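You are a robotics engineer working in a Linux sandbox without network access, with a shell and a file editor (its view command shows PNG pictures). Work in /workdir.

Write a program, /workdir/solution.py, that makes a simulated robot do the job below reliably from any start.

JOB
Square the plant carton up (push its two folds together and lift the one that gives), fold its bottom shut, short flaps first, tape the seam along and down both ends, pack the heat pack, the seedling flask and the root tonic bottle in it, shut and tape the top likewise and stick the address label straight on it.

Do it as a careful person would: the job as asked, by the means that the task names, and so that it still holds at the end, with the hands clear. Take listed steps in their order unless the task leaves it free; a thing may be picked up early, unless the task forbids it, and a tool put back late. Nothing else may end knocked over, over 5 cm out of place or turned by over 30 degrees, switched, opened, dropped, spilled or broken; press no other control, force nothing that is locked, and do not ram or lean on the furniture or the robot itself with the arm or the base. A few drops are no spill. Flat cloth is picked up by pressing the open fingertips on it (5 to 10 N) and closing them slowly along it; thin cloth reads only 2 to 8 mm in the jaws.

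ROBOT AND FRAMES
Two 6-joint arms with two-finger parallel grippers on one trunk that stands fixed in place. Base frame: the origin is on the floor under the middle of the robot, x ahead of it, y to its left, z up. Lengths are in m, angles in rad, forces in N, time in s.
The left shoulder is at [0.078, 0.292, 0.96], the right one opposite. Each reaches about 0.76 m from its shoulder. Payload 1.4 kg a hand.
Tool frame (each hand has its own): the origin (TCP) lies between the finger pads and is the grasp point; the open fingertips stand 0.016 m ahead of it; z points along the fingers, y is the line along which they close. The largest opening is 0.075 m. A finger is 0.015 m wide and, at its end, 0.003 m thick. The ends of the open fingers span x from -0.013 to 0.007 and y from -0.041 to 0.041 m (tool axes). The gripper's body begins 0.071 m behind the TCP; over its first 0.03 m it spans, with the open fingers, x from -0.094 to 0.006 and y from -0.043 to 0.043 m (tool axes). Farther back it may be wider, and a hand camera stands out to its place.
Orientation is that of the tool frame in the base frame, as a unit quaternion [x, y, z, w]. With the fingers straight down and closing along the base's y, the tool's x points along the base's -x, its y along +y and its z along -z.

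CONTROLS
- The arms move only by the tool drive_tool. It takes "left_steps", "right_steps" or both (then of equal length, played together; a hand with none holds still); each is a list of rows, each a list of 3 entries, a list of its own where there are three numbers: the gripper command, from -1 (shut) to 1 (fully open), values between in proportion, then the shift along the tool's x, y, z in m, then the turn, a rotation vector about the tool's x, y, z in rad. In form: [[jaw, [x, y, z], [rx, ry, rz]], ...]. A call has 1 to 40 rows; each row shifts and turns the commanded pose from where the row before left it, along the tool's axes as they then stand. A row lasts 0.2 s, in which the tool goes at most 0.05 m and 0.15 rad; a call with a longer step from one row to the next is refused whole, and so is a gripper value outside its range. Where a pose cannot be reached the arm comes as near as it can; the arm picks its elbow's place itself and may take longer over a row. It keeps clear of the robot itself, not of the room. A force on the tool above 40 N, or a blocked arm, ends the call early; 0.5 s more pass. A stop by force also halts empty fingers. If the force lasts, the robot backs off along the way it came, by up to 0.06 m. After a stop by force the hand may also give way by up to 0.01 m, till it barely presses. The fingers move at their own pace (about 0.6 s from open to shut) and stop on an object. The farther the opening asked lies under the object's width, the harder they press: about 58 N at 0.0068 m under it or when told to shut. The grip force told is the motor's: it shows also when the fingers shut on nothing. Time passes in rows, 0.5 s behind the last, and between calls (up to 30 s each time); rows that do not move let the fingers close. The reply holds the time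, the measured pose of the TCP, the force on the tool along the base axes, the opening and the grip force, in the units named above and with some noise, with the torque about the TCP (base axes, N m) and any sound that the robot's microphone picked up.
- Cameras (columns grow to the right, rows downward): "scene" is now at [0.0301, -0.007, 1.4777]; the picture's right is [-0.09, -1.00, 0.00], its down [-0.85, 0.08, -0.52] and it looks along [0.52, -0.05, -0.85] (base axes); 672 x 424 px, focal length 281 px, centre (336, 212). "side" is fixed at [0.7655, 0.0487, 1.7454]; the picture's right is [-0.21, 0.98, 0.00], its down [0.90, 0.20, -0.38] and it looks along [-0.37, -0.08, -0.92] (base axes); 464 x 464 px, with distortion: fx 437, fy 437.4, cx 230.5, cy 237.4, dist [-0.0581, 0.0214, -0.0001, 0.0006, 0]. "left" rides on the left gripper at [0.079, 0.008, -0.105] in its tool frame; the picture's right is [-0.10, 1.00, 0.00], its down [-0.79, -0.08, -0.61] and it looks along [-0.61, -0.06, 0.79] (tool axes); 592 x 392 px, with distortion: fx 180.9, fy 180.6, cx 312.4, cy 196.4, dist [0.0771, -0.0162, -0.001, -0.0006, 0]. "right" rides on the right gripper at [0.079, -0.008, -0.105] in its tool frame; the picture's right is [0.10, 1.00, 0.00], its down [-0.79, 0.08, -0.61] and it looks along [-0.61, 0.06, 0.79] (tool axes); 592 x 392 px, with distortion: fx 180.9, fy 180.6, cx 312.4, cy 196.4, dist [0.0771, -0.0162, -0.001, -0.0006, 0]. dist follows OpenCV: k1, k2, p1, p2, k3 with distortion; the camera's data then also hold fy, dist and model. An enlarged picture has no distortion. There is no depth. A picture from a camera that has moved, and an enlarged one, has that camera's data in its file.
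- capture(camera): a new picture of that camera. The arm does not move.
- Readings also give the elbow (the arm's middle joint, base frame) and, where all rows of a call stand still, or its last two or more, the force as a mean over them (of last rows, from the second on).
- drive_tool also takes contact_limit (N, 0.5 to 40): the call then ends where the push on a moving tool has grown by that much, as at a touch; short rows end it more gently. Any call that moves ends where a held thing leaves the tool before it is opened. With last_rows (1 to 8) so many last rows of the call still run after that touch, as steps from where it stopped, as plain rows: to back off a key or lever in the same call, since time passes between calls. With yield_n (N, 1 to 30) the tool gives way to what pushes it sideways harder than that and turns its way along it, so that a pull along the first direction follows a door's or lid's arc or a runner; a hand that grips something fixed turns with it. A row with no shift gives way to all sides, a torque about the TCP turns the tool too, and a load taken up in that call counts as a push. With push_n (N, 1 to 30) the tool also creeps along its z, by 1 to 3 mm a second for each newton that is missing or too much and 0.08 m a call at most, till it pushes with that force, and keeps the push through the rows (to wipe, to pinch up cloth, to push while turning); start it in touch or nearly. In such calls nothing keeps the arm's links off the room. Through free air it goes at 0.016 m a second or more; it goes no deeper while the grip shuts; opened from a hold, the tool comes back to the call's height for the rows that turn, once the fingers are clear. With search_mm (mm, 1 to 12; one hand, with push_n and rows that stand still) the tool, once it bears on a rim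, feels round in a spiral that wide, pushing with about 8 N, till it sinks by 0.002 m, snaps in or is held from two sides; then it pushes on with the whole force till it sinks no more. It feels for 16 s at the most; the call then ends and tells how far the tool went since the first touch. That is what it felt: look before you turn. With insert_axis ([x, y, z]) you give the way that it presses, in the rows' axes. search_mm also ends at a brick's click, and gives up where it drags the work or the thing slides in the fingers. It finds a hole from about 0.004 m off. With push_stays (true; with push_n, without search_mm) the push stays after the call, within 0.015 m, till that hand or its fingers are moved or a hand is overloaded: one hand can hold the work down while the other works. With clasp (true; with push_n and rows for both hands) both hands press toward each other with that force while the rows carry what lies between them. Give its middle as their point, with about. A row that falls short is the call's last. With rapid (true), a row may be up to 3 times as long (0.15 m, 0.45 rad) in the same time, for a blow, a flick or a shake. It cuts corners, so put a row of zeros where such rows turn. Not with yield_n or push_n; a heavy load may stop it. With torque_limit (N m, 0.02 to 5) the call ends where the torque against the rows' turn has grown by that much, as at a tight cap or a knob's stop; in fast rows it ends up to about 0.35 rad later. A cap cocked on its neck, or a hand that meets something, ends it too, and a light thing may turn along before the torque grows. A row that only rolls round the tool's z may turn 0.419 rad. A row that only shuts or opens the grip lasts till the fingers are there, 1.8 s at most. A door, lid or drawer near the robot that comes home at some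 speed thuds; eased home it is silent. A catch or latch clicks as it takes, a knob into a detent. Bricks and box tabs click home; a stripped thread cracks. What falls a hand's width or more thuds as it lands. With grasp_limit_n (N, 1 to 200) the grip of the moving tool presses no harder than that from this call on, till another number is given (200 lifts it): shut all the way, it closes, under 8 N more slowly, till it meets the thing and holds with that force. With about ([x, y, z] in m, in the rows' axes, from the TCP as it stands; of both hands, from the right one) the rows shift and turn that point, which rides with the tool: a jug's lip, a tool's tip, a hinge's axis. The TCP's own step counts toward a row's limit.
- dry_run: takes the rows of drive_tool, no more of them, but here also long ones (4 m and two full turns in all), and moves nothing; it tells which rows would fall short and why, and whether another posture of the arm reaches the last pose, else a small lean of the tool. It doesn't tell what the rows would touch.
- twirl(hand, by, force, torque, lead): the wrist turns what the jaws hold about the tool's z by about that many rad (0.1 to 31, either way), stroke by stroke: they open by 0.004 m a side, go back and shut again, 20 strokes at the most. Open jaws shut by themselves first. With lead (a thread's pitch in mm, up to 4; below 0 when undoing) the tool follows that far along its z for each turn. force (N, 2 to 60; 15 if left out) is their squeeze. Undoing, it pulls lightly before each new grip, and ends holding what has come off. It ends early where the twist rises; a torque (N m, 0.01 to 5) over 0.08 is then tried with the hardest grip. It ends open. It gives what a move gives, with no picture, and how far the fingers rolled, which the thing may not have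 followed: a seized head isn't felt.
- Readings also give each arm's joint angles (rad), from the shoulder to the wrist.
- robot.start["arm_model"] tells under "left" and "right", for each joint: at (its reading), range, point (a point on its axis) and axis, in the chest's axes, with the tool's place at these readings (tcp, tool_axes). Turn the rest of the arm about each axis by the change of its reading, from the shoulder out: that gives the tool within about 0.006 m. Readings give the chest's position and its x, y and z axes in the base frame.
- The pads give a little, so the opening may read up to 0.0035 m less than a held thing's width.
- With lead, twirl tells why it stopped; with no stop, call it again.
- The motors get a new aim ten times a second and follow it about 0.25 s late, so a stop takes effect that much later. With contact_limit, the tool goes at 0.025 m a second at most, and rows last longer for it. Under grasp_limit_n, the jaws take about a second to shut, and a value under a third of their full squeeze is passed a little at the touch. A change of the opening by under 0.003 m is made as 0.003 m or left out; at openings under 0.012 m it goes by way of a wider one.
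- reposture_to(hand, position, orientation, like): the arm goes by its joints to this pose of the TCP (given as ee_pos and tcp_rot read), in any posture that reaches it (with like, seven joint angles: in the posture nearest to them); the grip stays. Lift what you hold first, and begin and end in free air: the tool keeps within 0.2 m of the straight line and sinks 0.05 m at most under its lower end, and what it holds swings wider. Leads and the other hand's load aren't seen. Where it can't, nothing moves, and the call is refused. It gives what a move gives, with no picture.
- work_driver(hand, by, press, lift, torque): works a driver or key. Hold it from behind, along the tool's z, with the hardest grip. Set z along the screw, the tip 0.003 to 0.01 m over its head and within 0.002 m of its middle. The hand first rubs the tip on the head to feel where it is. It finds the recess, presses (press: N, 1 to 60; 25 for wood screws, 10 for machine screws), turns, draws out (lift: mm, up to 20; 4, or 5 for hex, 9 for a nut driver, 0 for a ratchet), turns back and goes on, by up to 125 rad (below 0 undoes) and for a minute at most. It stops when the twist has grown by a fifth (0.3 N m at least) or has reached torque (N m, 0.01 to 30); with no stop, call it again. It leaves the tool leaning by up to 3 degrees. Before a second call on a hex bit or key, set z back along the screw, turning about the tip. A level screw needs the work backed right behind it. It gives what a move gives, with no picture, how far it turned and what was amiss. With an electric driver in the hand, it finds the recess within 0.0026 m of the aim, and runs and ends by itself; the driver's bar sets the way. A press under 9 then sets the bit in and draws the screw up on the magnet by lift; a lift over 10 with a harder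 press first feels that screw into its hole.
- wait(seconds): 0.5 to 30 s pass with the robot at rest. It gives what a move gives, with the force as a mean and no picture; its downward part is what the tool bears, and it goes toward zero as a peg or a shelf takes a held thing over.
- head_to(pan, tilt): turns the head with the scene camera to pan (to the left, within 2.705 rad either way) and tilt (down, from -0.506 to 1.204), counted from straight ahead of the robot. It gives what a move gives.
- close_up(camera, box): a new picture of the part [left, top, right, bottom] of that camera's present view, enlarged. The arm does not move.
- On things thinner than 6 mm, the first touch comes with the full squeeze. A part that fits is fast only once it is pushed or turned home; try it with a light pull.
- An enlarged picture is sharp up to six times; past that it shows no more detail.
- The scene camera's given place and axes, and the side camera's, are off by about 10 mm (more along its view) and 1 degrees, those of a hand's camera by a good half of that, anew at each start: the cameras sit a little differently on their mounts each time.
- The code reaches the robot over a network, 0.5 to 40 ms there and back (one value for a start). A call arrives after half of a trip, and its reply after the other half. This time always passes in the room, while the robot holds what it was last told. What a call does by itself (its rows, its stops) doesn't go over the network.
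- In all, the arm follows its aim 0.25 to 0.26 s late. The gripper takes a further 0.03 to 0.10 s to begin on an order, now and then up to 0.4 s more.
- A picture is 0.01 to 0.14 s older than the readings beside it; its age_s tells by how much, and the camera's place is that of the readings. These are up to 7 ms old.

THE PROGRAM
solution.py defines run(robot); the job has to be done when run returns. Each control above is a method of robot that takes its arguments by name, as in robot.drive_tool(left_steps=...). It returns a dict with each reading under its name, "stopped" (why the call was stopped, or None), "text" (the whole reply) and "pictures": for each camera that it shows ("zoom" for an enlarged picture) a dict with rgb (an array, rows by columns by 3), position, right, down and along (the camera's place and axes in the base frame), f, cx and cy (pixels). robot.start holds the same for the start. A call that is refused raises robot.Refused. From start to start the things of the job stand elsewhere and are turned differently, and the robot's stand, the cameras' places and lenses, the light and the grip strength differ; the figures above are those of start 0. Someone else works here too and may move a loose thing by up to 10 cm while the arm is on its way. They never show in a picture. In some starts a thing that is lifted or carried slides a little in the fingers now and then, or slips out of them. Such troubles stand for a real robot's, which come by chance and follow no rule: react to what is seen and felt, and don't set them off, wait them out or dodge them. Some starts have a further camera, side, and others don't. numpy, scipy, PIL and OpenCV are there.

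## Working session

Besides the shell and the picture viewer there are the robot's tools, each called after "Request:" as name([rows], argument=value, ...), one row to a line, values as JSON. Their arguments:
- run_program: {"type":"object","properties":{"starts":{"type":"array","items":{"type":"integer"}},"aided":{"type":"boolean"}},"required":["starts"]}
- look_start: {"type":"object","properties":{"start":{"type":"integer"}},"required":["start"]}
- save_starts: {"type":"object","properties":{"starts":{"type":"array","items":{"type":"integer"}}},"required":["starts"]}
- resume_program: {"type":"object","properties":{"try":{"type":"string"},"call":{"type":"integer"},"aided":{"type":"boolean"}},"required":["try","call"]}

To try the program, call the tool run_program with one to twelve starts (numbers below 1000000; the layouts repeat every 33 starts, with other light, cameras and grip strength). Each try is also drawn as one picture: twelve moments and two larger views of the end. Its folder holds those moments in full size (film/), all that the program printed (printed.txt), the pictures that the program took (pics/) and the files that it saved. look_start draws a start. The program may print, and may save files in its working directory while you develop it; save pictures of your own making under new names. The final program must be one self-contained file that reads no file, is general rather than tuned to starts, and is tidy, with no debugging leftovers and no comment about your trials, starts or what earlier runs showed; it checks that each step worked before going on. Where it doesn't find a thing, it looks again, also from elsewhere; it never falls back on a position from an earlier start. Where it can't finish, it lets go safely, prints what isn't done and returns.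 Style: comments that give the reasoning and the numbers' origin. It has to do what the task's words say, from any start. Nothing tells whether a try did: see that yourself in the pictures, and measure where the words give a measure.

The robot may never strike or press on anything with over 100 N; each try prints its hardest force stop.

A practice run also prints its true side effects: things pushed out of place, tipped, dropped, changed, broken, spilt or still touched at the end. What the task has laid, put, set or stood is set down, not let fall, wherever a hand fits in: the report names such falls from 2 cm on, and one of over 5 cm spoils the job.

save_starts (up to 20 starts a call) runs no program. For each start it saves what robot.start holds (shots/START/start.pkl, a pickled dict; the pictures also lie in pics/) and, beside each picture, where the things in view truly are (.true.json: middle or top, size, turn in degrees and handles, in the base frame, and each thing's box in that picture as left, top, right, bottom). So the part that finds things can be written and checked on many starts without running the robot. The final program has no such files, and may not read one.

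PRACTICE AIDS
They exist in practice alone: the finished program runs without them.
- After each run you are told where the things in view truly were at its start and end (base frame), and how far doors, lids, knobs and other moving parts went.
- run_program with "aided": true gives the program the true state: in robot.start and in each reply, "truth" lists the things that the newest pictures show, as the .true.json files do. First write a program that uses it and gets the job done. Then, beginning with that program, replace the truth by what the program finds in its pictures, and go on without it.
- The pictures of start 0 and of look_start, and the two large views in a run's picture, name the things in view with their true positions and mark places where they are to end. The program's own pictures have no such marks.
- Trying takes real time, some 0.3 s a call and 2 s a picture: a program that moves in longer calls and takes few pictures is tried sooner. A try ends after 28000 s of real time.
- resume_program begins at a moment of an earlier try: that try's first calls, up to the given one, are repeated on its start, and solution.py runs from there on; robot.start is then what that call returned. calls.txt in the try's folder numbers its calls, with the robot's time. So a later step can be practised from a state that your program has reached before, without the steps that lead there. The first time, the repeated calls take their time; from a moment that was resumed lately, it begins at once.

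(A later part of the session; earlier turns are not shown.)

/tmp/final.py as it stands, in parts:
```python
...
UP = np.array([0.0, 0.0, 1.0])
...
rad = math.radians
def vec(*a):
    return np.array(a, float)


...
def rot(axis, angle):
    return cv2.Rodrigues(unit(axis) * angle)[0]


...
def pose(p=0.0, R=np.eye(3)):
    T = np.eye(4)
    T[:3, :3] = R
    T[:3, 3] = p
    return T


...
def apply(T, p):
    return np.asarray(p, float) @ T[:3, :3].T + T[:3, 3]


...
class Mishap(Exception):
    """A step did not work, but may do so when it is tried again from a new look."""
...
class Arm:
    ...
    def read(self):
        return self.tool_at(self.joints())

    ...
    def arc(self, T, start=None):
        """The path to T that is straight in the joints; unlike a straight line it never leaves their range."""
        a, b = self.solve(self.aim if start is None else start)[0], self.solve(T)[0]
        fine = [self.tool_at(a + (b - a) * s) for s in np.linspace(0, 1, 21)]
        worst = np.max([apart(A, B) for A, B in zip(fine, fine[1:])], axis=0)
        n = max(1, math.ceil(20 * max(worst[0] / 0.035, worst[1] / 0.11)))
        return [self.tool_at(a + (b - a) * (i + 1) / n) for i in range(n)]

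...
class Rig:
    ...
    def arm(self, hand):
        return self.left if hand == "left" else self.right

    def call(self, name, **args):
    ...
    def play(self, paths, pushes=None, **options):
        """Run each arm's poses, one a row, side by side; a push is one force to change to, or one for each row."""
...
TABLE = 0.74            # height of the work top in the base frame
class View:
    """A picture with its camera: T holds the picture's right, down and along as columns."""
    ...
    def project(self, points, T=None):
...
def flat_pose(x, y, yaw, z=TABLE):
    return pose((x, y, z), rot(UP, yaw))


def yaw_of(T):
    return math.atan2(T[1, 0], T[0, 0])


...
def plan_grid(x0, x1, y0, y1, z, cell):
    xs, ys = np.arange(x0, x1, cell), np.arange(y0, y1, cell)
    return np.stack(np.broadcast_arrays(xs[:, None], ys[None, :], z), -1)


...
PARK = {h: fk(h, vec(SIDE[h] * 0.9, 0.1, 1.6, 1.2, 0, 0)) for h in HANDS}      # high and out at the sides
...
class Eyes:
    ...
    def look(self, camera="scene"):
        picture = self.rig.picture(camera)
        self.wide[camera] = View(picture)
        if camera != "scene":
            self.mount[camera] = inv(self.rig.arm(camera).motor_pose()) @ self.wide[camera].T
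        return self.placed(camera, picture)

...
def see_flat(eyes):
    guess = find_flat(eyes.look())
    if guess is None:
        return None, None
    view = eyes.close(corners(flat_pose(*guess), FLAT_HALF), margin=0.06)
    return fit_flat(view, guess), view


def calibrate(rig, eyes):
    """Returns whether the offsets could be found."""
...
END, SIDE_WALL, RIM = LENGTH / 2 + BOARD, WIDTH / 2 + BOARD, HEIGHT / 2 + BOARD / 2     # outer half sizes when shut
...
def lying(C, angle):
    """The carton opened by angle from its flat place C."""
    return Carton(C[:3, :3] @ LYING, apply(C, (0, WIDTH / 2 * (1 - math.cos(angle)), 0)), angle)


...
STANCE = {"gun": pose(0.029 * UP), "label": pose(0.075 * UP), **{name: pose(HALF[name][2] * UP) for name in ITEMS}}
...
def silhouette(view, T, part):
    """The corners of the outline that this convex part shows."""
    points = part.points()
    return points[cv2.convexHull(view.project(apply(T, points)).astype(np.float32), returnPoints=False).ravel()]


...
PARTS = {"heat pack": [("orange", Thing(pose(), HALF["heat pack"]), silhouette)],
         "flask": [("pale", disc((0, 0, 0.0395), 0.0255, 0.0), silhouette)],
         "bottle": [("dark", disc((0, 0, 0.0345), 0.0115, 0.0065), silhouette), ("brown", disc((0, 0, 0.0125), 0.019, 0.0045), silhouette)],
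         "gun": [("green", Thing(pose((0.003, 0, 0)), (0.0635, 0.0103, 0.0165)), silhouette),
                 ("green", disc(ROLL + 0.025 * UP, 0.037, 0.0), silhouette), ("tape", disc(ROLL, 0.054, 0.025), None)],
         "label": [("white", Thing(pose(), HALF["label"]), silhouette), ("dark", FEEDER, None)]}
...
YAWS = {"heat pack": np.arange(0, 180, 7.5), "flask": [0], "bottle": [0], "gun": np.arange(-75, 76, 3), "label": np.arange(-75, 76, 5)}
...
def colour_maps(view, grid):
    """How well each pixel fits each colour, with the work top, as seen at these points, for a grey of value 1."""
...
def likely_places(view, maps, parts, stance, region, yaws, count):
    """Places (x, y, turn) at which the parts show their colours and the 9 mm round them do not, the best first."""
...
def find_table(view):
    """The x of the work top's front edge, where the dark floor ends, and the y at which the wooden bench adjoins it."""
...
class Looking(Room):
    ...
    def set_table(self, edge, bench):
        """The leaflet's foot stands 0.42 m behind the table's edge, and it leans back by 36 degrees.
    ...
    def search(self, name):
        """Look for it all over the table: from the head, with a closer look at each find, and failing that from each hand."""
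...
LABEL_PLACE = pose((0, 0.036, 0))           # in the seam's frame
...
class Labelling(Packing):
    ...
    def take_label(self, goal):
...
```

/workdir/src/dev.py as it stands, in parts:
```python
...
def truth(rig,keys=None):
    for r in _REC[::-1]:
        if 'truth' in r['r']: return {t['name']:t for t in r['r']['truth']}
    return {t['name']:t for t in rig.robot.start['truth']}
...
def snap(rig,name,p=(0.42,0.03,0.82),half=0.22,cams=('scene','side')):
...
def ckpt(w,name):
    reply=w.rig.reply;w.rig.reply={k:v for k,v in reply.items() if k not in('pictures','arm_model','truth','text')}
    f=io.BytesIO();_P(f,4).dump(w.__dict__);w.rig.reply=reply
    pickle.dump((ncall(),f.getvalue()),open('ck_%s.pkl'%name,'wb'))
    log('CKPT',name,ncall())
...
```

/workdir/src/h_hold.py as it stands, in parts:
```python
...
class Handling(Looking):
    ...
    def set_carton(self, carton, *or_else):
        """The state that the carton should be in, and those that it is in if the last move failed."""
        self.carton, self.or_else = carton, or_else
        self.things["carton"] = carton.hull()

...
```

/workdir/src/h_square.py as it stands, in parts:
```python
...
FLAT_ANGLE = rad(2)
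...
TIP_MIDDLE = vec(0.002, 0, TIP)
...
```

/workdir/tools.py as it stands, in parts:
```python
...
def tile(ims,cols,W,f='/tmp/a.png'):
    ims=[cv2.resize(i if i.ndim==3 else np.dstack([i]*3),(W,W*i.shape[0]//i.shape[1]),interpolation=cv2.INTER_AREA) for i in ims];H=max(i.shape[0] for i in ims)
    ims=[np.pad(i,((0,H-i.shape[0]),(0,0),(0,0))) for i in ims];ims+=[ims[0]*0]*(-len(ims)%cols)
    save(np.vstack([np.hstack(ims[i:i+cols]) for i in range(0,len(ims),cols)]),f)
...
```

View /tmp/a.png

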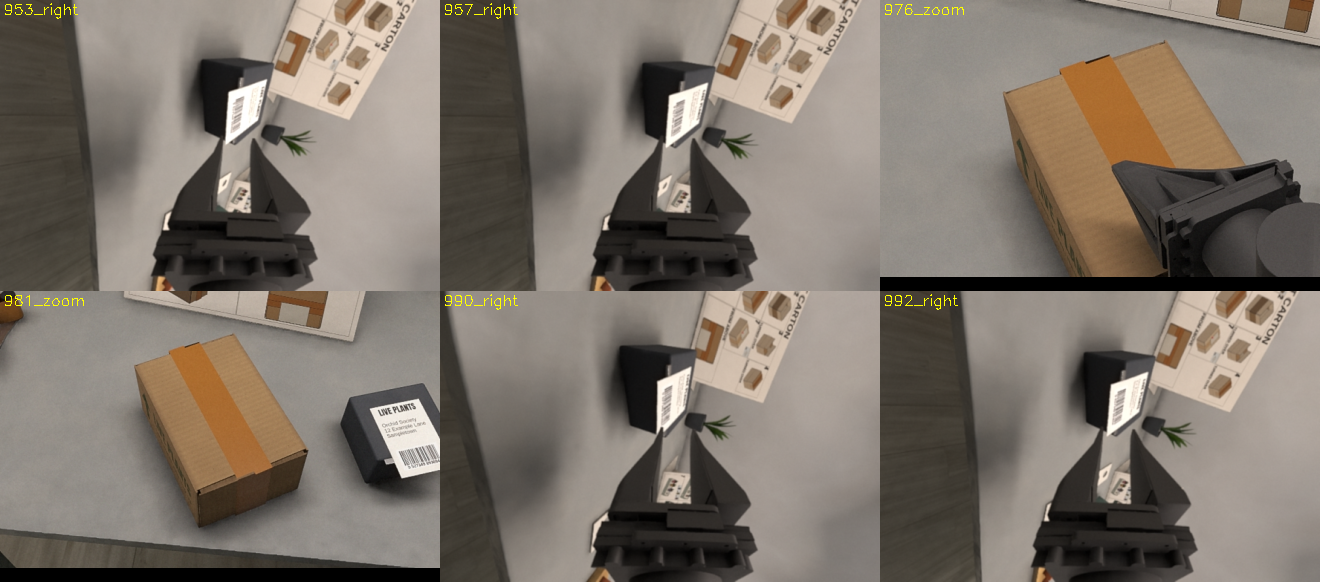

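```bash
cd /workdir && cat src/f_things.py
```

```text
# ------------------------------------------------------------ the other things
# Each is known by a few parts of one colour, given in its own frame; sizes and colours were measured in
# enlarged pictures. The gun's frame lies in its handle: x toward the roller, y toward the side of the roll.

HALF = {"heat pack": (0.045, 0.025, 0.011), "flask": (0.0265, 0.0265, 0.0395), "bottle": (0.019, 0.019, 0.041),
        "label": (0.057, 0.038, 0.0005)}
ITEMS = ("flask", "bottle", "heat pack")
SEEN = 0.6              # the share of a thing's outline that must show
ROLL = vec(0.130, 0.027, 0)
FEEDER = Thing(pose((0.026, 0, -0.0375)), (0.059, 0.06, 0.0375))        # in the label's frame, whose -x end overhangs
# Each thing's frame over a level one on the work top: as it should stand, and as an item lies that has fallen over.
STANCE = {"gun": pose(0.029 * UP), "label": pose(0.075 * UP), **{name: pose(HALF[name][2] * UP) for name in ITEMS}}
FALLEN = {name: pose(HALF[name][1] * UP, rot(EX if name == "heat pack" else EY, math.pi / 2)) for name in ITEMS}


def disc(middle, radius, half_height):
    return Thing(pose(middle), (radius, radius, half_height), True)


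def silhouette(view, T, part):
    """The corners of the outline that this convex part shows."""
    points = part.points()
    return points[cv2.convexHull(view.project(apply(T, points)).astype(np.float32), returnPoints=False).ravel()]


def band(view, T, part):
    """The outline of what shows of a cylinder's side."""
    facing = math.atan2(*apply(inv(T @ part.T), view.T[:3, 3] + 0.2 * UP)[1::-1])
    return apply(part.T, np.array([(math.cos(a), math.sin(a), z) for z in (1, -1) for a in facing + z * np.linspace(-1, 1, 7)]) * part.half)


# (colour, shape, its outline if that is sharp enough to measure by)
PARTS = {"heat pack": [("orange", Thing(pose(), HALF["heat pack"]), silhouette)],
         "flask": [("pale", disc((0, 0, 0.0395), 0.0255, 0.0), silhouette)],
         "bottle": [("dark", disc((0, 0, 0.0345), 0.0115, 0.0065), silhouette), ("brown", disc((0, 0, 0.0125), 0.019, 0.0045), silhouette)],
         "gun": [("green", Thing(pose((0.003, 0, 0)), (0.0635, 0.0103, 0.0165)), silhouette),
                 ("green", disc(ROLL + 0.025 * UP, 0.037, 0.0), silhouette), ("tape", disc(ROLL, 0.054, 0.025), None)],
         "label": [("white", Thing(pose(), HALF["label"]), silhouette), ("dark", FEEDER, None)]}
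LID = disc((0, 0, 0.0335), 0.0255, 0.006)
# The parts of a fallen item, and the least score and share by which it stands out from the other things.
FALLEN_PARTS = {"heat pack": (PARTS["heat pack"], 0.6, 0.7),
                "flask": ([("pale", LID, band), ("leaf", disc((0, 0, -0.004), 0.014, 0.012), None)], 1.08, 0.42),
                "bottle": ([PARTS["bottle"][0], ("brown", disc((0, 0, -0.01), 0.019, 0.031), silhouette)], 0.75, 0.67)}
YAWS = {"heat pack": np.arange(0, 180, 7.5), "flask": [0], "bottle": [0], "gun": np.arange(-75, 76, 3), "label": np.arange(-75, 76, 5)}


def has_fallen(T):
    return T[2, 2] < 0.5


def shape_of(name, T):
    """A box or cylinder round the whole thing."""
    if name == "gun":
        return Thing(T @ pose((0.0945, 0.018, 0)), (0.154, 0.063, 0.029))
    return Thing(T, HALF[name], name in ("flask", "bottle"))


def ramp(value, off, on):
    return np.clip((value - off) / (on - off), 0, 1)


def colour_maps(view, grid):
    """How well each pixel fits each colour, with the work top, as seen at these points, for a grey of value 1."""
    rgb = blur(view.rgb.astype(np.float32), 0.7) + 1
    seen = view.sample(rgb, grid).reshape(-1, 3)
    seen = seen[seen.min(1) > 0.72 * seen.max(1) + 0.5]
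    if len(seen) < 30:
        seen = rgb.reshape(-1, 3)
    rgb = rgb / np.median(seen[seen[:, 1] >= 0.55 * np.percentile(seen[:, 1], 70)], 0)
    h, s, v = cv2.split(cv2.cvtColor(rgb, cv2.COLOR_RGB2HSV))
    return {"orange": ramp(h, 29.5, 26.5) * ramp(s, 0.5, 0.7) * ramp(v, 0.35, 0.5),
            "white": ramp(rgb.min(2), 0.95, 1.35),
            "pale": np.log(np.clip(rgb.min(2), 0.7, 2.5)) * 2,
            "dark": ramp(v, 0.8, 0.55) * ramp(s * v, 0.16, 0.08),
            "brown": ramp(h, 34, 27) * ramp(s * v, 0.07, 0.14) * ramp(v, 0.95, 0.7),
            "green": ramp(np.abs(h - 140), 45, 25) * ramp(s, 0.1, 0.22),
            "leaf": 2 * ramp(np.abs(h - 112), 32, 22) * ramp(s, 0.035, 0.08) * ramp(v, 1.1, 0.95),     # sparse, so they count twice
            "tape": ramp(np.abs(h - 29), 12, 7) * ramp(s, 0.5, 0.6)}


def likely_places(view, maps, parts, stance, region, yaws, count):
    """Places (x, y, turn) at which the parts show their colours and the 9 mm round them do not, the best first."""
    cell, shapes = 0.003, [apply(stance, part.points()) for _, part, _ in parts]
    n = math.ceil(max(np.linalg.norm(p[:, :2], axis=1).max() + np.ptp(p[:, 2]) / 3 for p in shapes) / cell) + 3
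    grid = plan_grid(*(np.asarray(region) + n * cell * vec(-1, 1, -1, 1)), TABLE, cell)
    middle, scores = grid.mean((0, 1)), np.zeros((len(yaws), len(grid) - 2 * n, grid.shape[1] - 2 * n), np.float32)
    sight = (middle - view.T[:3, 3]) / (TABLE - view.T[2, 3])
    for (colour, part, outline), points in zip(parts, shapes):
        height = points[:, 2].mean()
        plan = view.sample(maps[colour], grid + height * UP)
        for score, yaw in zip(scores, yaws):
            T = flat_pose(*middle[:2], yaw) @ stance
            ring = apply(T, (outline or silhouette)(view, T, part)) - middle
            ring -= np.outer(ring[:, 2] - height, sight)       # as it appears on the part's own level, drawn three times as fine
            inside = cv2.fillPoly(np.zeros((6 * n + 3,) * 2), [np.rint(3 * (ring[:, 1::-1] / cell + n) + 1).astype(np.int32)], 1)
            rim = cv2.dilate(inside, cv2.getStructuringElement(cv2.MORPH_ELLIPSE, (19, 19))) - inside
            kernel = 9 * cv2.resize(inside / inside.sum() - rim / rim.sum(), (2 * n + 1,) * 2, interpolation=cv2.INTER_AREA)
            score += cv2.filter2D(plan, -1, kernel)[n:-n, n:-n]
    best, score, grid, places = scores.argmax(0), scores.max(0), grid[n:-n, n:-n, :2], []
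    for _ in range(count):
        at = np.unravel_index(np.argmax(score), score.shape)
        places.append((vec(*grid[at], yaws[best[at]]), score[at]))
        score[np.linalg.norm(grid - grid[at], axis=2) < 0.012] = -9
    return places


def fit_parts(view, maps, parts, placed, spread):
    """Adjust x, with this spread, until the parts at placed(x) fit the picture.

    Returns the pose and the share of the outline that the picture bears out.
    """
    x = np.zeros(len(spread))
    for reach in (0.006, 0.003, 0.0015):
        T, seen = placed(x), []
        scale = view.f[0] / np.linalg.norm(T[:3, 3] - view.T[:3, 3])
        for colour, part, outline in parts:
            if outline:
                ring = outline(view, T, part)
                points, tangents, inward = along_edges([(a, b, unit(part.T[:3, 3] - (a + b) / 2)) for a, b in zip(ring, np.roll(ring, 1, 0))
                                                        if np.linalg.norm(a - b) > 0.002], 0.003)
                ok, found, normal = find_edges(view, blur(maps[colour], 0.7), apply(T, points), tangents @ T[:3, :3].T,
                                               inward @ T[:3, :3].T, max(1.5, reach * scale), 0.2)
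                seen.append((points, found, normal, ok))
        points, found, normal, ok = map(np.concatenate, zip(*seen))
        x = robust_fit(lambda x: np.sum((view.project(apply(placed(x), points)) - found) * normal, 1)[ok],
                       x, spread, scale=max(0.5, reach * scale / 3))
    return placed(x), ok.mean()


def find_thing(view, name, region):
    """The pose of this thing within the region (x from, to, y from, to), and the share of its outline seen."""
    maps = colour_maps(view, plan_grid(*(np.asarray(region) + vec(-1, 1, -1, 1) * 0.03), TABLE, 0.005))

    def fit(parts, stance, place):
        return fit_parts(view, maps, parts, lambda x: flat_pose(*(place + x)) @ stance, (0.01, 0.01, 0.15))

    looks = [PARTS[name]] + [[("pale", LID, silhouette)]] * (name == "flask")      # in some lights the lid's side is as bright as its top
    fits = [max((fit(parts, STANCE[name], place) for parts in looks), key=lambda fit: fit[1])
            for place, _ in likely_places(view, maps, PARTS[name], STANCE[name], region, np.radians(YAWS[name]), 3)]
    best = max(fits, key=lambda fit: fit[1] + 0.1 * (fit is fits[0]))
    if name in FALLEN and best[1] < 0.8:
        parts, least_score, least_share = FALLEN_PARTS[name]
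        (place, score), = likely_places(view, maps, parts, FALLEN[name], region, np.radians(np.arange(0, 360, 10)), 1)
        T, share = fit(parts, FALLEN[name], place)
        note("fallen?", name, T[:2, 3], "score %.2f share %.2f" % (score, share))
        if score > least_score and share > least_share + max(0.0, best[1] - SEEN):
            return T, 0.9
    return best


def find_table(view):
    """The x of the work top's front edge, where the dark floor ends, and the y at which the wooden bench adjoins it."""
    rgb, grid = np.log(blur(view.rgb.astype(np.float32), 0.7) + 2), plan_grid(0.20, 0.46, -0.5, 0.25, TABLE, 0.004)
    light = view.sample(rgb[..., 2], grid)
    edge = grid[1 + np.argmax(np.median(light[2:] - light[:-2], 1)), 0, 0]
    grid = plan_grid(edge - 0.08, edge + 0.6, 0.25, 0.72, TABLE, 0.004)
    wood = view.sample(rgb[..., 0] - rgb[..., 2], grid)
    return edge, grid[0, 3 + np.argmax(np.median(wood[:, 6:] - wood[:, :-6], 0)), 1]
```

```bash
cd /workdir && P=runs/150_start267/pics; ./mont 3 440 $P/079_zoom.png $P/080_zoom.png $P/081_zoom.png $P/083_zoom.png $P/084_zoom.png $P/094_right.png
```

```text
(no output)
```

View /tmp/a.png

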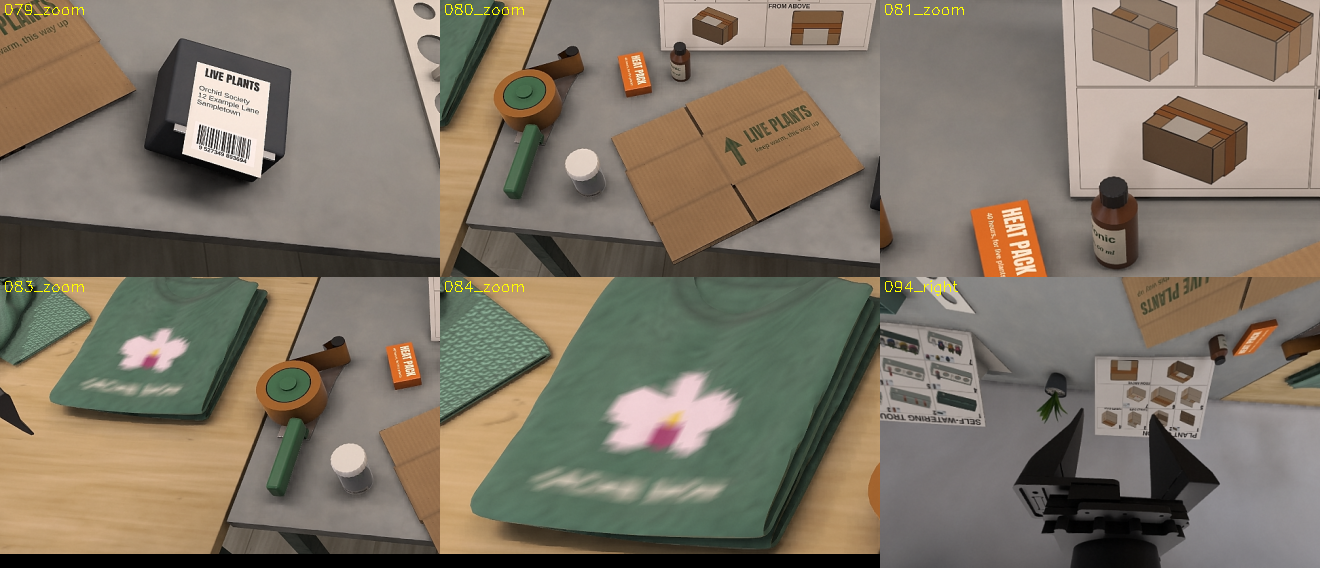

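```bash
cd /workdir && cat src/g_look.py
```

```text
# ------------------------------------------------------- keeping track of things

FOUND = {**dict.fromkeys(PARTS, SEEN), "flask": 0.8, "label": 0.8}      # at a new place: the white leaflet passes for these by 0.7
STRAY = 0.12            # a loose thing may have been moved by 0.1 m


class Looking(Room):
    """Where the loose things are. They are looked for again before each step, and from the hand before each grip."""

    def put(self, name, T):
        self.places[name], self.things[name] = T, shape_of(name, T)
        if name == "label":
            self.things["feeder"] = Thing(T @ FEEDER.T, FEEDER.half)

    def lifted(self, name):
        del self.places[name], self.things[name]

    def close_in(self, arm, name, T):
        """The last stretch to the grip at T: after one more look, and without leaning on anything."""
        arm.settle(0.002)
        seen, share = self.look_near(name, self.places[name], arm.hand)
        note("last look", name, share, apart(seen, self.places[name])[0])
        if share > FOUND[name] and apart(seen, self.places[name])[0] > 0.015:
            self.put(name, seen)
            raise Mishap("the %s has been moved" % name)
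        arm.move(T, step=0.012)
        note("close in", arm.read()[:3, 3] - T[:3, 3])
        if (T - arm.read())[:3, 3] @ T[:3, 2] > 0.009:
            raise Mishap("the fingers have met something on their way to the %s" % name)
        arm.settle()

    def pick_up(self, arm, name, grip, width, force):
        """Shut the jaws, which stand round the thing with this grip, and see that they meet its width."""
        opening = arm.grip(SHUT, force)
        note("pick", name, opening, width)
        if not -0.006 < opening - width < 0.005:
            raise Mishap("the jaws missed the %s" % name)
        arm.load, self.taken = name, (arm.aim @ inv(grip), grip)
        self.lifted(name)

    def has_lost(self, arm):
        """Either the robot has just told so, or the jaws show it by shutting."""
        return "held thing" in (self.rig.reply["stopped"] or "") or self.rig.call("wait", seconds=1)[arm.hand + "_opening"] < 0.006

    def laid(self, arm, T):
        """What the hand held now lies at T, or under it. An item in the carton is packed, and needs no more watching."""
        name, arm.load, arm.weight, self.held[arm.hand] = arm.load, None, 0.0, np.zeros((0, 4))
        if name == "gun" or not self.is_over_carton(T):
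            self.put(name, flat_pose(*T[:2, 3], yaw_of(T)) @ STANCE[name])

    def is_over_carton(self, T):
        return self.things["carton"].gap(np.array([(*T[:2, 3], TABLE + 0.05, 0)])) < 0

    def find_lost(self, name, T):
        """What slipped from the jaws over the carton may yet have bounced off it."""
        if name not in self.places:
            found, share = self.look_near(name, flat_pose(*T[:2, 3], 0) @ STANCE[name])
            if share > 0.75 and not self.is_over_carton(found):
                self.put(name, found)

    def set_table(self, edge, bench):
        """The leaflet's foot stands 0.42 m behind the table's edge, and it leans back by 36 degrees.

        The bench's own work lies from 0.165 m behind that edge and 0.08 m to the left of the table on.
        """
        self.table_edge, self.bench_edge = edge, bench
        self.things["shirts"] = Thing(pose((edge + 0.365, bench + 0.33, TABLE + 0.02)), (0.2, 0.25, 0.02))
        self.things["leaflet"] = Thing(pose((edge + 0.415, bench - 0.46, TABLE), rot(EY, rad(36))) @ pose((0.002, 0, 0.165)),
                                       (0.002, 0.26, 0.165))

    def look_near(self, name, T, camera="scene"):
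        """The thing's likeliest place near T, and the share of its outline that shows there."""
        if camera == "scene":
            view = self.eyes.close(np.vstack([corners(pose(T[:3, 3]), (STRAY, STRAY)), shape_of(name, T).points()]))
        else:
            view = self.eyes.look(camera)
        return find_thing(view, name, np.repeat(T[:2, 3], 2) + STRAY * vec(-1, 1, -1, 1))

    def see_thing(self, name, camera="scene"):
        """Look for it near where it was. Returns how far it has moved, or None if it is not to be seen."""
        old = self.places[name]
        T, share = self.look_near(name, old, camera)
        moved = apart(old, T)[0]
        note("see", name, camera, T[:2, 3], math.degrees(yaw_of(T)), "share %.2f moved %.4f" % (share, moved))
        if share < (SEEN if moved < 0.02 else FOUND[name]):
            return None
        if name == "heat pack" and T[:3, 0] @ old[:3, 0] < 0:
            T = T @ pose(R=rot(UP, math.pi))
        self.put(name, T)
        return moved

    def search(self, name):
        """Look for it all over the table: from the head, with a closer look at each find, and failing that from each hand."""
        x0, x1, finds = self.table_edge - 0.15 * (name == "gun"), self.table_edge + 0.44, []
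        for y in (-0.25, 0.1, 0.45):
            view = self.eyes.close(corners(flat_pose((x0 + x1) / 2, y, 0), ((x1 - x0) / 2 + 0.03, 0.26), 0.0, 0.08), margin=0)
            T, share = find_thing(view, name, (x0, x1, y - 0.21, y + 0.21))
            finds.append(self.look_near(name, T) if share > 0.45 else (T, share))
        for arm, y in ((self.rig.left, 0.35), (self.rig.left, 0.1), (self.rig.right, -0.2)):
            if max(share for _, share in finds) > FOUND[name] + 0.07:
                break
            self.travel(arm, pose((0.48, y, 1.08), pointing(0, rad(55), math.pi)))
            finds.append(find_thing(self.eyes.look(arm.hand), name, (x0, x1, y - 0.25, y + 0.25)))
            self.park(arm)
        T, share = max(finds, key=lambda find: find[1])
        note("search", name, T[:2, 3], [round(float(share), 2) for _, share in finds])
        if share < FOUND[name]:
            raise Mishap("the %s is not to be seen" % name)
        self.put(name, T)

    def survey(self):
        """A thing that does not show now is hidden, and is taken to be where it was last seen.

        The head sees the bench too much from the side; what lies there is left to the hand's camera.
        """
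        for name, T in list(self.places.items()):
            if T[1, 3] < self.bench_edge:
                self.see_thing(name)

    def see_from_afar(self, name, arm):
        """For a thing that does not show from near, as in the hand's own shadow."""
        if name != "gun" and self.see_thing(name) is not None:
            return
        self.travel(arm, lean_in(arm, shifted(arm.aim, 0.1 * UP)))
        if self.see_thing(name, arm.hand) is None:
            self.park(arm)
            if self.see_thing(name) is None:
                self.search(name)

    def reach_for(self, name, arm, plan):
        """Bring the hand near the thing and look from there. plan() gives the pose to look from and the pose to grip in.

        Returns the latter, corrected by what was seen.
        """
        for _ in range(5):
            near, T = plan()
            before = self.places[name]
            self.travel(arm, near)
            arm.settle(0.003, 2)
            if self.see_thing(name, arm.hand) is None:
                self.see_from_afar(name, arm)
            if self.things[name].is_round and not (has_fallen(before) or has_fallen(self.places[name])):
                self.put(name, pose(self.places[name][:3, 3], before[:3, :3]))
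            d, a = apart(before, self.places[name])
            if d < 0.012 and a < rad(8):
                if apart(arm.aim, near)[0] > 0.01:
                    self.travel(arm, near)
                return self.places[name] @ inv(before) @ T
            if d > 0.03 or has_fallen(before) != has_fallen(self.places[name]):
                raise Mishap("the %s has been moved" % name)
        raise Mishap("the %s is not to be seen from the hand" % name)
```

```bash
cd /workdir && sed -n '/^def snap/,/^def /p;/^def truth/,/^def /p;/^def aided/,/^def /p' src/dev.py | head -40; grep -n "v_" src/dev.py | head; grep -n "^def " tools.py
```

```text
def truth(rig,keys=None):
    for r in _REC[::-1]:
        if 'truth' in r['r']: return {t['name']:t for t in r['r']['truth']}
    return {t['name']:t for t in rig.robot.start['truth']}
def tr(rig,tag=''):
def snap(rig,name,p=(0.42,0.03,0.82),half=0.22,cams=('scene','side')):
    ims=[]
    for cam in cams:
        try:
            if cam in HANDS: im=rig.picture(cam)['rgb']
            else: im=zoom_at(rig,cam,p,half)['rgb']
        except Exception as e:
            log('snap',cam,e); continue
        ims.append(cv2.resize(im,(im.shape[1]*424//im.shape[0],424),interpolation=cv2.INTER_AREA))
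    im=np.hstack(ims)[:,:,::-1].copy()
    cv2.putText(im,name+' [%d]'%ncall(),(5,18),0,0.6,(0,255,255),2)
    cv2.imwrite('s_%03d_%s.png'%(ncall(),name),im)
def note(*a): log('[%d]'%ncall(),*a)
def aided(w): return 'truth' in w.rig.robot.start or any('truth' in r['r'] for r in _REC)
def tt(w):
59:        pickle.dump((view.__dict__,name,region,r,_W.places.get(name),t),open('v_%03d_%s.pkl'%(ncall(),name[:4]),'wb'))
7:def lastrun(k=1): return sorted(glob.glob('/workdir/runs/*'),key=lambda s:int(s.split('/')[-1].split('_')[0]))[-k]
8:def rundir(n): return glob.glob('/workdir/runs/%03d_*'%n)[0]
9:def loadpic(f):
11:def save(im,f='/tmp/a.png'): cv2.imwrite(f,im[:,:,::-1] if im.ndim==3 else im)
12:def ortho(v,x0,x1,y0,y1,z,res=0.0005,grid=0.05):
22:def note(*a): print(*a)
23:def rundir(n,start=None): return glob.glob('/workdir/runs/%03d_start%s'%(n,'*' if start is None else start))[0]
24:def recpics(R):
30:def mpose(r,h): return pose(r['last'][h+'_ee_pos'],Rotation.from_quat(r['last'][h+'_tcp_rot']).as_matrix())
31:def truth0(start):
36:def true_flat(start):
41:def loadck(n,name,start=None):
47:def recview(w,r):
50:def planeview(v,M,a0,a1,b0,b1,z,res=0.00025,grid=0.01,lab=2):
61:def things0(start):
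66:def job0(start):
71:def offline(n,name,start=None):
76:def _warn(kind,v):
79:def _setreply(rig):
83:def _mockplay(self,paths,pushes=None,**o):
106:def warns():
110:def why(w,arm,way,cartons,op):
119:def views(n,start):
124:def tile(ims,cols,W,f='/tmp/a.png'):
128:def layout(start):
139:def mock(start=None,w=None):
151:def draw(w,title='',S=400,extra=()):
166:def cached(s,n,fresh=False):
172:def pmap(f,S=range(33)):
176:def runviews(n,start):
```

```bash
cd /workdir && cat > exp/lab.py <<'E'
def main(w):
    rig=w.rig
    if not hasattr(w,'next'):
        rig.call("head_to", pan=0.1, tilt=1.0)
        rig.play({arm: arm.arc(PARK[arm.hand]) for arm in rig.arms})
        if not any(calibrate(rig, w.eyes) for _ in range(3)): raise Mishap('cal')
        w.set_carton(lying(flat_pose(*see_flat(w.eyes)[0]), FLAT_ANGLE))
        w.set_table(*find_table(w.eyes.look()))
        log('flat',see_flat(w.eyes)[0],'true',[(k,t.get('centre')) for k,t in truth(rig).items() if k in('plant carton front bottom flap','plant carton front top flap')])
        w.next=0;ckpt(w,'0')
    def lab(tag):
        t=truth(rig).get('address label');log('  L',tag,t and (t['centre'],t['yaw']),'est',w.places.get('label') is not None and w.places['label'][:3,3],'tip',apply(rig.right.read(),TIP_MIDDLE))
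    w.search('label');lab('search');L=w.places['label']
    goal=pose((0.445,0.045,TABLE+2*RIM),rot(UP,rad(31)))@LABEL_PLACE
    g=rig.right.grip
    def grip(*a):
        snap(rig,'pre',w.places['label'][:3,3]-0.05*w.places['label'][:3,0],0.06,('scene','right'));lab('pre')
        r=g(*a);log('grip',r,rig.reply['right_gripper_force']);return r
    rig.right.grip=grip
    try: w.take_label(goal)
    finally: del rig.right.grip
    snap(rig,'up',L[:3,3]+0.04*UP,0.12,('scene','right'));lab('up')
E
./mk exp/lab.py
```

```text
(no output)
```

Request:
run_program(starts=[264,267,269], aided=true)

```text
start 264: the program ran to its end; ended at 90 s after 69 calls; force stops 0; side effects: none; picture: runs/151_start264/film.png
truly, at the start (base frame, m): plant carton middle [0.399, 0.044, 0.742], turned -78.0 degrees; heat pack middle [0.641, 0.237, 0.751], turned 24.0 degrees; plant carton inside top [0.351, 0.033, 0.818], turned -78.0 degrees; seedling flask middle [0.361, 0.239, 0.779], turned -95.0 degrees; root tonic bottle middle [0.454, 0.222, 0.781], turned 152.0 degrees; address label middle [0.423, -0.307, 0.815], turned -109.0 degrees; plant carton back bottom flap middle [0.339, -0.122, 0.751], turned to 0.0 degrees (shut 90.0, open 0.0); plant carton front bottom flap middle [0.308, 0.024, 0.742], turned to 0.0 degrees (shut 90.0, open 0.0); plant carton left bottom flap middle [0.304, 0.059, 0.748], turned to 0.0 degrees (shut 90.0, open 0.0); plant carton back wall middle [0.431, -0.103, 0.751], turned to 178.0 degrees (shut 90.0, open 0.0); plant carton left wall middle [0.392, 0.078, 0.748], turned to 2.0 degrees (shut 90.0, open 0.0); plant carton back top flap middle [0.522, -0.083, 0.751], turned to 0.0 degrees (shut 90.0, open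 0.0); plant carton front top flap middle [0.491, 0.063, 0.742], turned to 0.0 degrees (shut 90.0, open 0.0); plant carton left top flap middle [0.48, 0.097, 0.748], turned to 0.0 degrees (shut 90.0, open 0.0); green tape gun middle [0.492, 0.387, 0.769], turned 1.0 degrees; label feeder middle [0.447, -0.315, 0.777], turned -109.0 degrees
truly, at the end (base frame, m): heat pack middle [0.641, 0.237, 0.751], turned 24.0 degrees; plant carton inside top [0.351, 0.033, 0.818], turned -78.0 degrees; seedling flask middle [0.361, 0.239, 0.779], turned -95.0 degrees; root tonic bottle middle [0.454, 0.222, 0.781], turned 152.0 degrees; address label middle [0.423, -0.307, 0.815], turned -109.0 degrees; label feeder middle [0.447, -0.315, 0.777], turned -109.0 degrees; plant carton right bottom flap middle [0.35, -0.156, 0.744], turned to -0.0 degrees (shut 90.0, open 0.0); plant carton back bottom flap middle [0.339, -0.122, 0.751], turned to 0.0 degrees (shut 90.0, open 0.0); plant carton back wall middle [0.431, -0.103, 0.751], turned to 178.0 degrees (shut 90.0, open 0.0); plant carton back top flap middle [0.522, -0.083, 0.751], turned to 0.0 degrees (shut 90.0, open 0.0); plant carton front bottom flap middle [0.308, 0.024, 0.742], turned to 0.0 degrees (shut 90.0, open 0.0); plant carton left bottom flap middle [0.304, 0.059, 0.748], turned to 0.0 degrees (shut 90.0, open 0.0); green tape gun middle [0.492, 0.387, 0.769], turned 1.0 degrees; plant carton left wall middle [0.392, 0.078, 0.748], turned to 2.0 degrees (shut 90.0, open 0.0); plant carton front top flap middle [0.491, 0.063, 0.742], turned to 0.0 degrees (shut 90.0, open 0.0); pot deck middle [0.518, -0.595, 0.754], turned -2.0 degrees
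truly, parts that move: plant carton back bottom flap turns from 90 (shut) to 0 (open) degrees: 0 at the start, 0 to 0 on the way, 0 at the end; plant carton front bottom flap turns from 90 (shut) to 0 (open) degrees: 0 at the start, 0 to 0 on the way, 0 at the end; plant carton left bottom flap turns from 90 (shut) to 0 (open) degrees: 0 at the start, 0 to 0 on the way, 0 at the end; plant carton back wall turns from 90 (shut) to 0 (open) degrees: 178 at the start, 178 to 178 on the way, 178 at the end; plant carton left wall turns from 90 (shut) to 0 (open) degrees: 2 at the start, 2 to 2 on the way, 2 at the end; plant carton back top flap turns from 90 (shut) to 0 (open) degrees: 0 at the start, 0 to 0 on the way, 0 at the end; plant carton front top flap turns from 90 (shut) to 0 (open) degrees: 0 at the start, 0 to 0 on the way, 0 at the end; plant carton left top flap turns from 90 (shut) to 0 (open) degrees: 0 at the start, 0 to 0 on the way, 0 at the end

start 267: the program ran to its end; ended at 100 s after 64 calls; force stops 0; side effects: none; picture: runs/151_start267/film.png
truly, at the start (base frame, m): plant carton middle [0.432, 0.06, 0.742], turned -57.0 degrees; heat pack middle [0.628, 0.202, 0.751], turned -160.0 degrees; plant carton inside top [0.39, 0.033, 0.818], turned -57.0 degrees; seedling flask middle [0.387, 0.236, 0.779], turned -88.0 degrees; root tonic bottle middle [0.644, 0.113, 0.781], turned -167.0 degrees; address label middle [0.4, -0.296, 0.815], turned -104.0 degrees; plant carton left bottom flap middle [0.337, 0.04, 0.748], turned to 0.0 degrees (shut 90.0, open 0.0); plant carton front bottom flap middle [0.353, 0.009, 0.742], turned to 0.0 degrees (shut 90.0, open 0.0); plant carton left wall middle [0.412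, 0.089, 0.748], turned to 2.0 degrees (shut 90.0, open 0.0); plant carton back bottom flap middle [0.434, -0.117, 0.751], turned to 0.0 degrees (shut 90.0, open 0.0); plant carton left top flap middle [0.488, 0.138, 0.748], turned to 0.0 degrees (shut 90.0, open 0.0); plant carton front top flap middle [0.51, 0.111, 0.742], turned to 0.0 degrees (shut 90.0, open 0.0); green tape gun middle [0.494, 0.368, 0.769], turned 0.0 degrees; plant carton back wall middle [0.513, -0.066, 0.751], turned to 178.0 degrees (shut 90.0, open 0.0); label feeder middle [0.425, -0.303, 0.777], turned -104.0 degrees; plant carton back top flap middle [0.592, -0.015, 0.751], turned to 0.0 degrees (shut 90.0, open 0.0)
truly, at the end (base frame, m): heat pack middle [0.628, 0.202, 0.751], turned -160.0 degrees; plant carton inside top [0.39, 0.033, 0.818], turned -57.0 degrees; seedling flask middle [0.387, 0.236, 0.779], turned -88.0 degrees; root tonic bottle middle [0.644, 0.113, 0.781], turned -167.0 degrees; address label middle [0.4, -0.296, 0.815], turned -104.0 degrees; label feeder middle [0.425, -0.303, 0.777], turned -104.0 degrees; pot deck middle [0.518, -0.595, 0.754], turned -2.0 degrees; green tape gun middle [0.494, 0.368, 0.769], turned 0.0 degrees; parts block middle [0.408, -0.82, 0.748], turned -90.0 degrees; level float middle [0.408, -0.863, 0.789], turned -90.0 degrees
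truly, parts that move: plant carton left bottom flap turns from 90 (shut) to 0 (open) degrees: 0 at the start, 0 to 0 on the way, 0 at the end; plant carton front bottom flap turns from 90 (shut) to 0 (open) degrees: 0 at the start, 0 to 0 on the way, 0 at the end; plant carton left wall turns from 90 (shut) to 0 (open) degrees: 2 at the start, 2 to 2 on the way, 2 at the end; plant carton back bottom flap turns from 90 (shut) to 0 (open) degrees: 0 at the start, 0 to 0 on the way, 0 at the end; plant carton left top flap turns from 90 (shut) to 0 (open) degrees: 0 at the start, 0 to 0 on the way, 0 at the end; plant carton front top flap turns from 90 (shut) to 0 (open) degrees: 0 at the start, 0 to 0 on the way, 0 at the end; plant carton back wall turns from 90 (shut) to 0 (open) degrees: 178 at the start, 178 to 178 on the way, 178 at the end; plant carton back top flap turns from 90 (shut) to 0 (open) degrees: 0 at the start, 0 to 0 on the way, 0 at the end
EXC <run_path>.Mishap: the label is not to be seen

start 269: the program ran to its end; ended at 92 s after 71 calls; force stops 0; side effects: mo label is still touched; picture: runs/151_start269/film.png
truly, at the start (base frame, m): plant carton middle [0.412, 0.149, 0.742], turned -71.0 degrees; heat pack middle [0.619, 0.342, 0.751], turned 127.0 degrees; plant carton inside top [0.365, 0.132, 0.818], turned -71.0 degrees; seedling flask middle [0.362, 0.359, 0.779], turned 118.0 degrees; root tonic bottle middle [0.492, 0.364, 0.781], turned 79.0 degrees; address label middle [0.459, -0.228, 0.815], turned -71.0 degrees; plant carton back bottom flap middle [0.373, -0.024, 0.751], turned to 0.0 degrees (shut 90.0, open 0.0); plant carton left bottom flap middle [0.316, 0.152, 0.748], turned to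 0.0 degrees (shut 90.0, open 0.0); plant carton left wall middle [0.4, 0.182, 0.748], turned to 2.0 degrees (shut 90.0, open 0.0); plant carton front bottom flap middle [0.324, 0.117, 0.742], turned to 0.0 degrees (shut 90.0, open 0.0); plant carton back wall middle [0.462, 0.007, 0.751], turned to 178.0 degrees (shut 90.0, open 0.0); plant carton left top flap middle [0.485, 0.211, 0.748], turned to 0.0 degrees (shut 90.0, open 0.0); plant carton front top flap middle [0.501, 0.18, 0.742], turned to 0.0 degrees (shut 90.0, open 0.0); label feeder middle [0.484, -0.22, 0.777], turned -71.0 degrees; plant carton back top flap middle [0.55, 0.038, 0.751], turned to 0.0 degrees (shut 90.0, open 0.0); green tape gun middle [0.549, 0.476, 0.769], turned 1.0 degrees
truly, at the end (base frame, m): heat pack middle [0.619, 0.342, 0.751], turned 127.0 degrees; plant carton inside top [0.365, 0.132, 0.818], turned -71.0 degrees; seedling flask middle [0.362, 0.359, 0.779], turned 118.0 degrees; root tonic bottle middle [0.492, 0.364, 0.781], turned 79.0 degrees; address label middle [0.411, -0.243, 0.899], turned -71.0 degrees; label feeder middle [0.484, -0.22, 0.777], turned -71.0 degrees; plant carton right bottom flap middle [0.388, -0.056, 0.744], turned to -0.0 degrees (shut 90.0, open 0.0); plant carton back bottom flap middle [0.373, -0.024, 0.751], turned to 0.0 degrees (shut 90.0, open 0.0); plant carton back wall middle [0.462, 0.007, 0.751], turned to 178.0 degrees (shut 90.0, open 0.0); pot deck middle [0.518, -0.495, 0.754], turned -2.0 degrees; plant carton back top flap middle [0.55, 0.038, 0.751], turned to 0.0 degrees (shut 90.0, open 0.0); green tape gun middle [0.549, 0.476, 0.769], turned 1.0 degrees; plant carton front bottom flap middle [0.324, 0.117, 0.742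], turned to 0.0 degrees (shut 90.0, open 0.0)
truly, parts that move: plant carton back bottom flap turns from 90 (shut) to 0 (open) degrees: 0 at the start, 0 to 0 on the way, 0 at the end; plant carton left bottom flap turns from 90 (shut) to 0 (open) degrees: 0 at the start, 0 to 0 on the way, 0 at the end; plant carton left wall turns from 90 (shut) to 0 (open) degrees: 2 at the start, 2 to 2 on the way, 2 at the end; plant carton front bottom flap turns from 90 (shut) to 0 (open) degrees: 0 at the start, 0 to 0 on the way, 0 at the end; plant carton back wall turns from 90 (shut) to 0 (open) degrees: 178 at the start, 178 to 178 on the way, 178 at the end; plant carton left top flap turns from 90 (shut) to 0 (open) degrees: 0 at the start, 0 to 0 on the way, 0 at the end; plant carton front top flap turns from 90 (shut) to 0 (open) degrees: 0 at the start, 0 to 0 on the way, 0 at the end; plant carton back top flap turns from 90 (shut) to 0 (open) degrees: 0 at the start, 0 to 0 on the way, 0 at the end
```

```bash
cd /workdir && for s in 264 267 269; do echo == $s; grep -vE "^ *File|^Trace|^    |calib|ckpt" runs/151_start$s/log.txt | sed -E 's/ +/ /g; s/0\././g' | cut -c1-190 | tail -11; done; ./mont 2 700 runs/151_start264/s_*pre.png runs/151_start269/s_*pre.png
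```

```text
== 264
[44] scene [-. .0022 .0051 -.0078 .0002 -.0055] [ .403 -.0271 .2227]
flat [ .403 -.027 .2223] true []
CKPT 0 49
[54] search label [ .4148 -.304 ] [1.0, .52, .32]
 L search ([.423, -.307, .815], -109.0) est [ .4148 -.304 .815 ] tip [ .2488 -.5266 .9835]
[54] label plan .008 [35. . 9.]
[56] see label right [ .4065 -.304 ] -19.310828997262107 share .98 moved .0083
[56] label plan .008 [35. . 9.]
 L pre ([.423, -.307, .815], -109.0) est [ .4065 -.304 .815 ] tip [ .3692 -.2902 .8292]
grip .0 44.2
 L up ([.423, -.307, .815], -109.0) est False tip [ .3307 -.2786 .9298]
== 267
[44] scene [-.0001 .0023 .0013 -.0104 -.002 -.0008] [ .4811 -.0064 .5753]
flat [ .4811 -.0064 .5744] true []
CKPT 0 49
[64] search label [.7387 .1288] [.49, .52, .37, .44, .49, .46]
<run_path>.Mishap: the label is not to be seen

== 269
[44] scene [ .0028 -.0035 .0077 .0066 .0085 -.0083] [.4303 .0824 .3466]
flat [.4303 .0824 .3457] true []
CKPT 0 49
[54] search label [ .4566 -.2231] [1.0, .47, .0]
 L search ([.459, -.228, .815], -71.0) est [ .4566 -.2231 .815 ] tip [ .2522 -.5368 .986 ]
[54] label plan .008 [ 35. . -9.]
[57] see label right [ .4462 -.2208] 19.549258520083388 share .95 moved .0107
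[57] label plan .008 [ 35. . -9.]
 L pre ([.461, -.228, .824], -71.0) est [ .4462 -.2208 .815 ] tip [ .4084 -.2336 .8293]
grip .0 54.6
 L up ([.411, -.243, .899], -71.0) est False tip [ .3708 -.2469 .9289]
```

View /tmp/a.png

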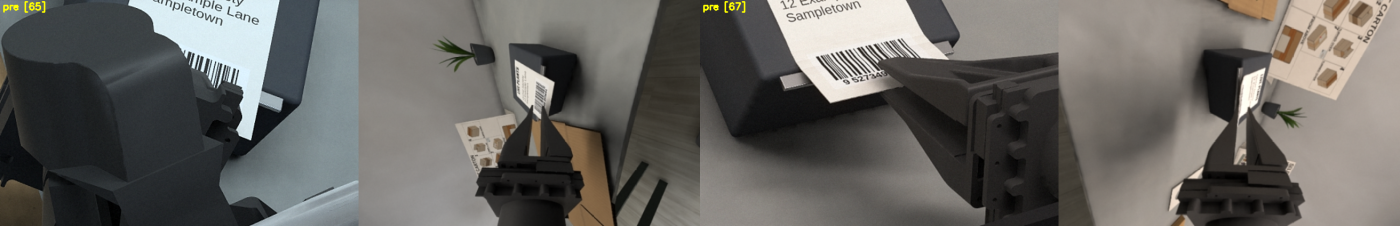

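```bash
cd /workdir && sed -n 52,61p src/dev.py; sed -n '/^def runviews/,$p' tools.py; ls runs/151_start267/v_*; cat > /tmp/l1.py <<'E'
exec(open('tools.py').read())
import pickle,glob
def lv(f):
    d,name,region,r,old,t=pickle.load(open(f,'rb'));v=View.__new__(View);v.__dict__=d;return v,name,region,r,old,t
fs=sorted(glob.glob('runs/151_start267/v_*'))[:2];ims=[]
for f in fs:
    v,name,region,r,old,t=lv(f);print(f,r[0][:3,3],yaw_of(r[0]),r[1])
    m=colour_maps(v,plan_grid(*(np.asarray(region)+vec(-1,1,-1,1)*0.03),TABLE,0.005))
    im=v.rgb.copy();cv2.polylines(im,[np.rint(v.project(apply(r[0],silhouette(v,r[0],PARTS['label'][0][1])))).astype(np.int32)],True,(255,0,0),1)
    ims+=[im,np.dstack([np.uint8(255*m['white'])]*3)]
    print(likely_places(v,m,PARTS['label'],STANCE['label'],region,np.radians(YAWS['label']),3))
tile(ims,4,350)
E
python3 /tmp/l1.py
```

```text
    cv2.imwrite('s_%03d_%s.png'%(ncall(),name),im)
def note(*a): log('[%d]'%ncall(),*a)
_FT=find_thing;_NV=[0]
def find_thing(view,name,region):
    r=_FT(view,name,region)
    if (r[1]<0.75 or view.f[0]<200 or has_fallen(r[0])) and _NV[0]<40:
        _NV[0]+=1;t=truth(_W.rig) if aided(_W) else {}
        pickle.dump((view.__dict__,name,region,r,_W.places.get(name),t),open('v_%03d_%s.pkl'%(ncall(),name[:4]),'wb'))
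    return r
class W: pass
def runviews(n,start):
    """(call, kind, view) of a run's pictures after calibration"""
    R=rundir(n,start);w=loadck(n,'0',start);out=[]
    for r in recpics(R):
        if r['n']>44 and r['args']['camera']!='side':
            if r['name']=='capture': w.eyes.wide[r['args']['camera']]=View(loadpic(r['file']))
            v=recview(w,r);v.truth={t['name']:t for t in r['r'].get('truth',[])};out.append((r['n'],r['args']['camera'],v))
    return out
runs/151_start267/v_050_labe.pkl
runs/151_start267/v_051_labe.pkl
runs/151_start267/v_052_labe.pkl
runs/151_start267/v_053_labe.pkl
runs/151_start267/v_054_labe.pkl
runs/151_start267/v_055_labe.pkl
runs/151_start267/v_057_labe.pkl
runs/151_start267/v_060_labe.pkl
runs/151_start267/v_063_labe.pkl
runs/151_start267/v_050_labe.pkl [ 0.3945 -0.286   0.815 ] 1.3161553052701382 0.5
[(array([ 0.391, -0.298,  1.309]), np.float32(0.7114868)), (array([ 0.394, -0.286,  1.309]), np.float32(0.65439963)), (array([ 0.388, -0.31 ,  1.309]), np.float32(0.63283026))]
runs/151_start267/v_051_labe.pkl [ 0.3945 -0.2859  0.815 ] 1.3165967640743603 0.49206349206349204
[(array([ 0.3915, -0.301 ,  1.309 ]), np.float32(0.75716984)), (array([ 0.3915, -0.289 ,  1.309 ]), np.float32(0.6955466)), (array([ 0.3795, -0.301 ,  1.309 ]), np.float32(0.6227906))]
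```

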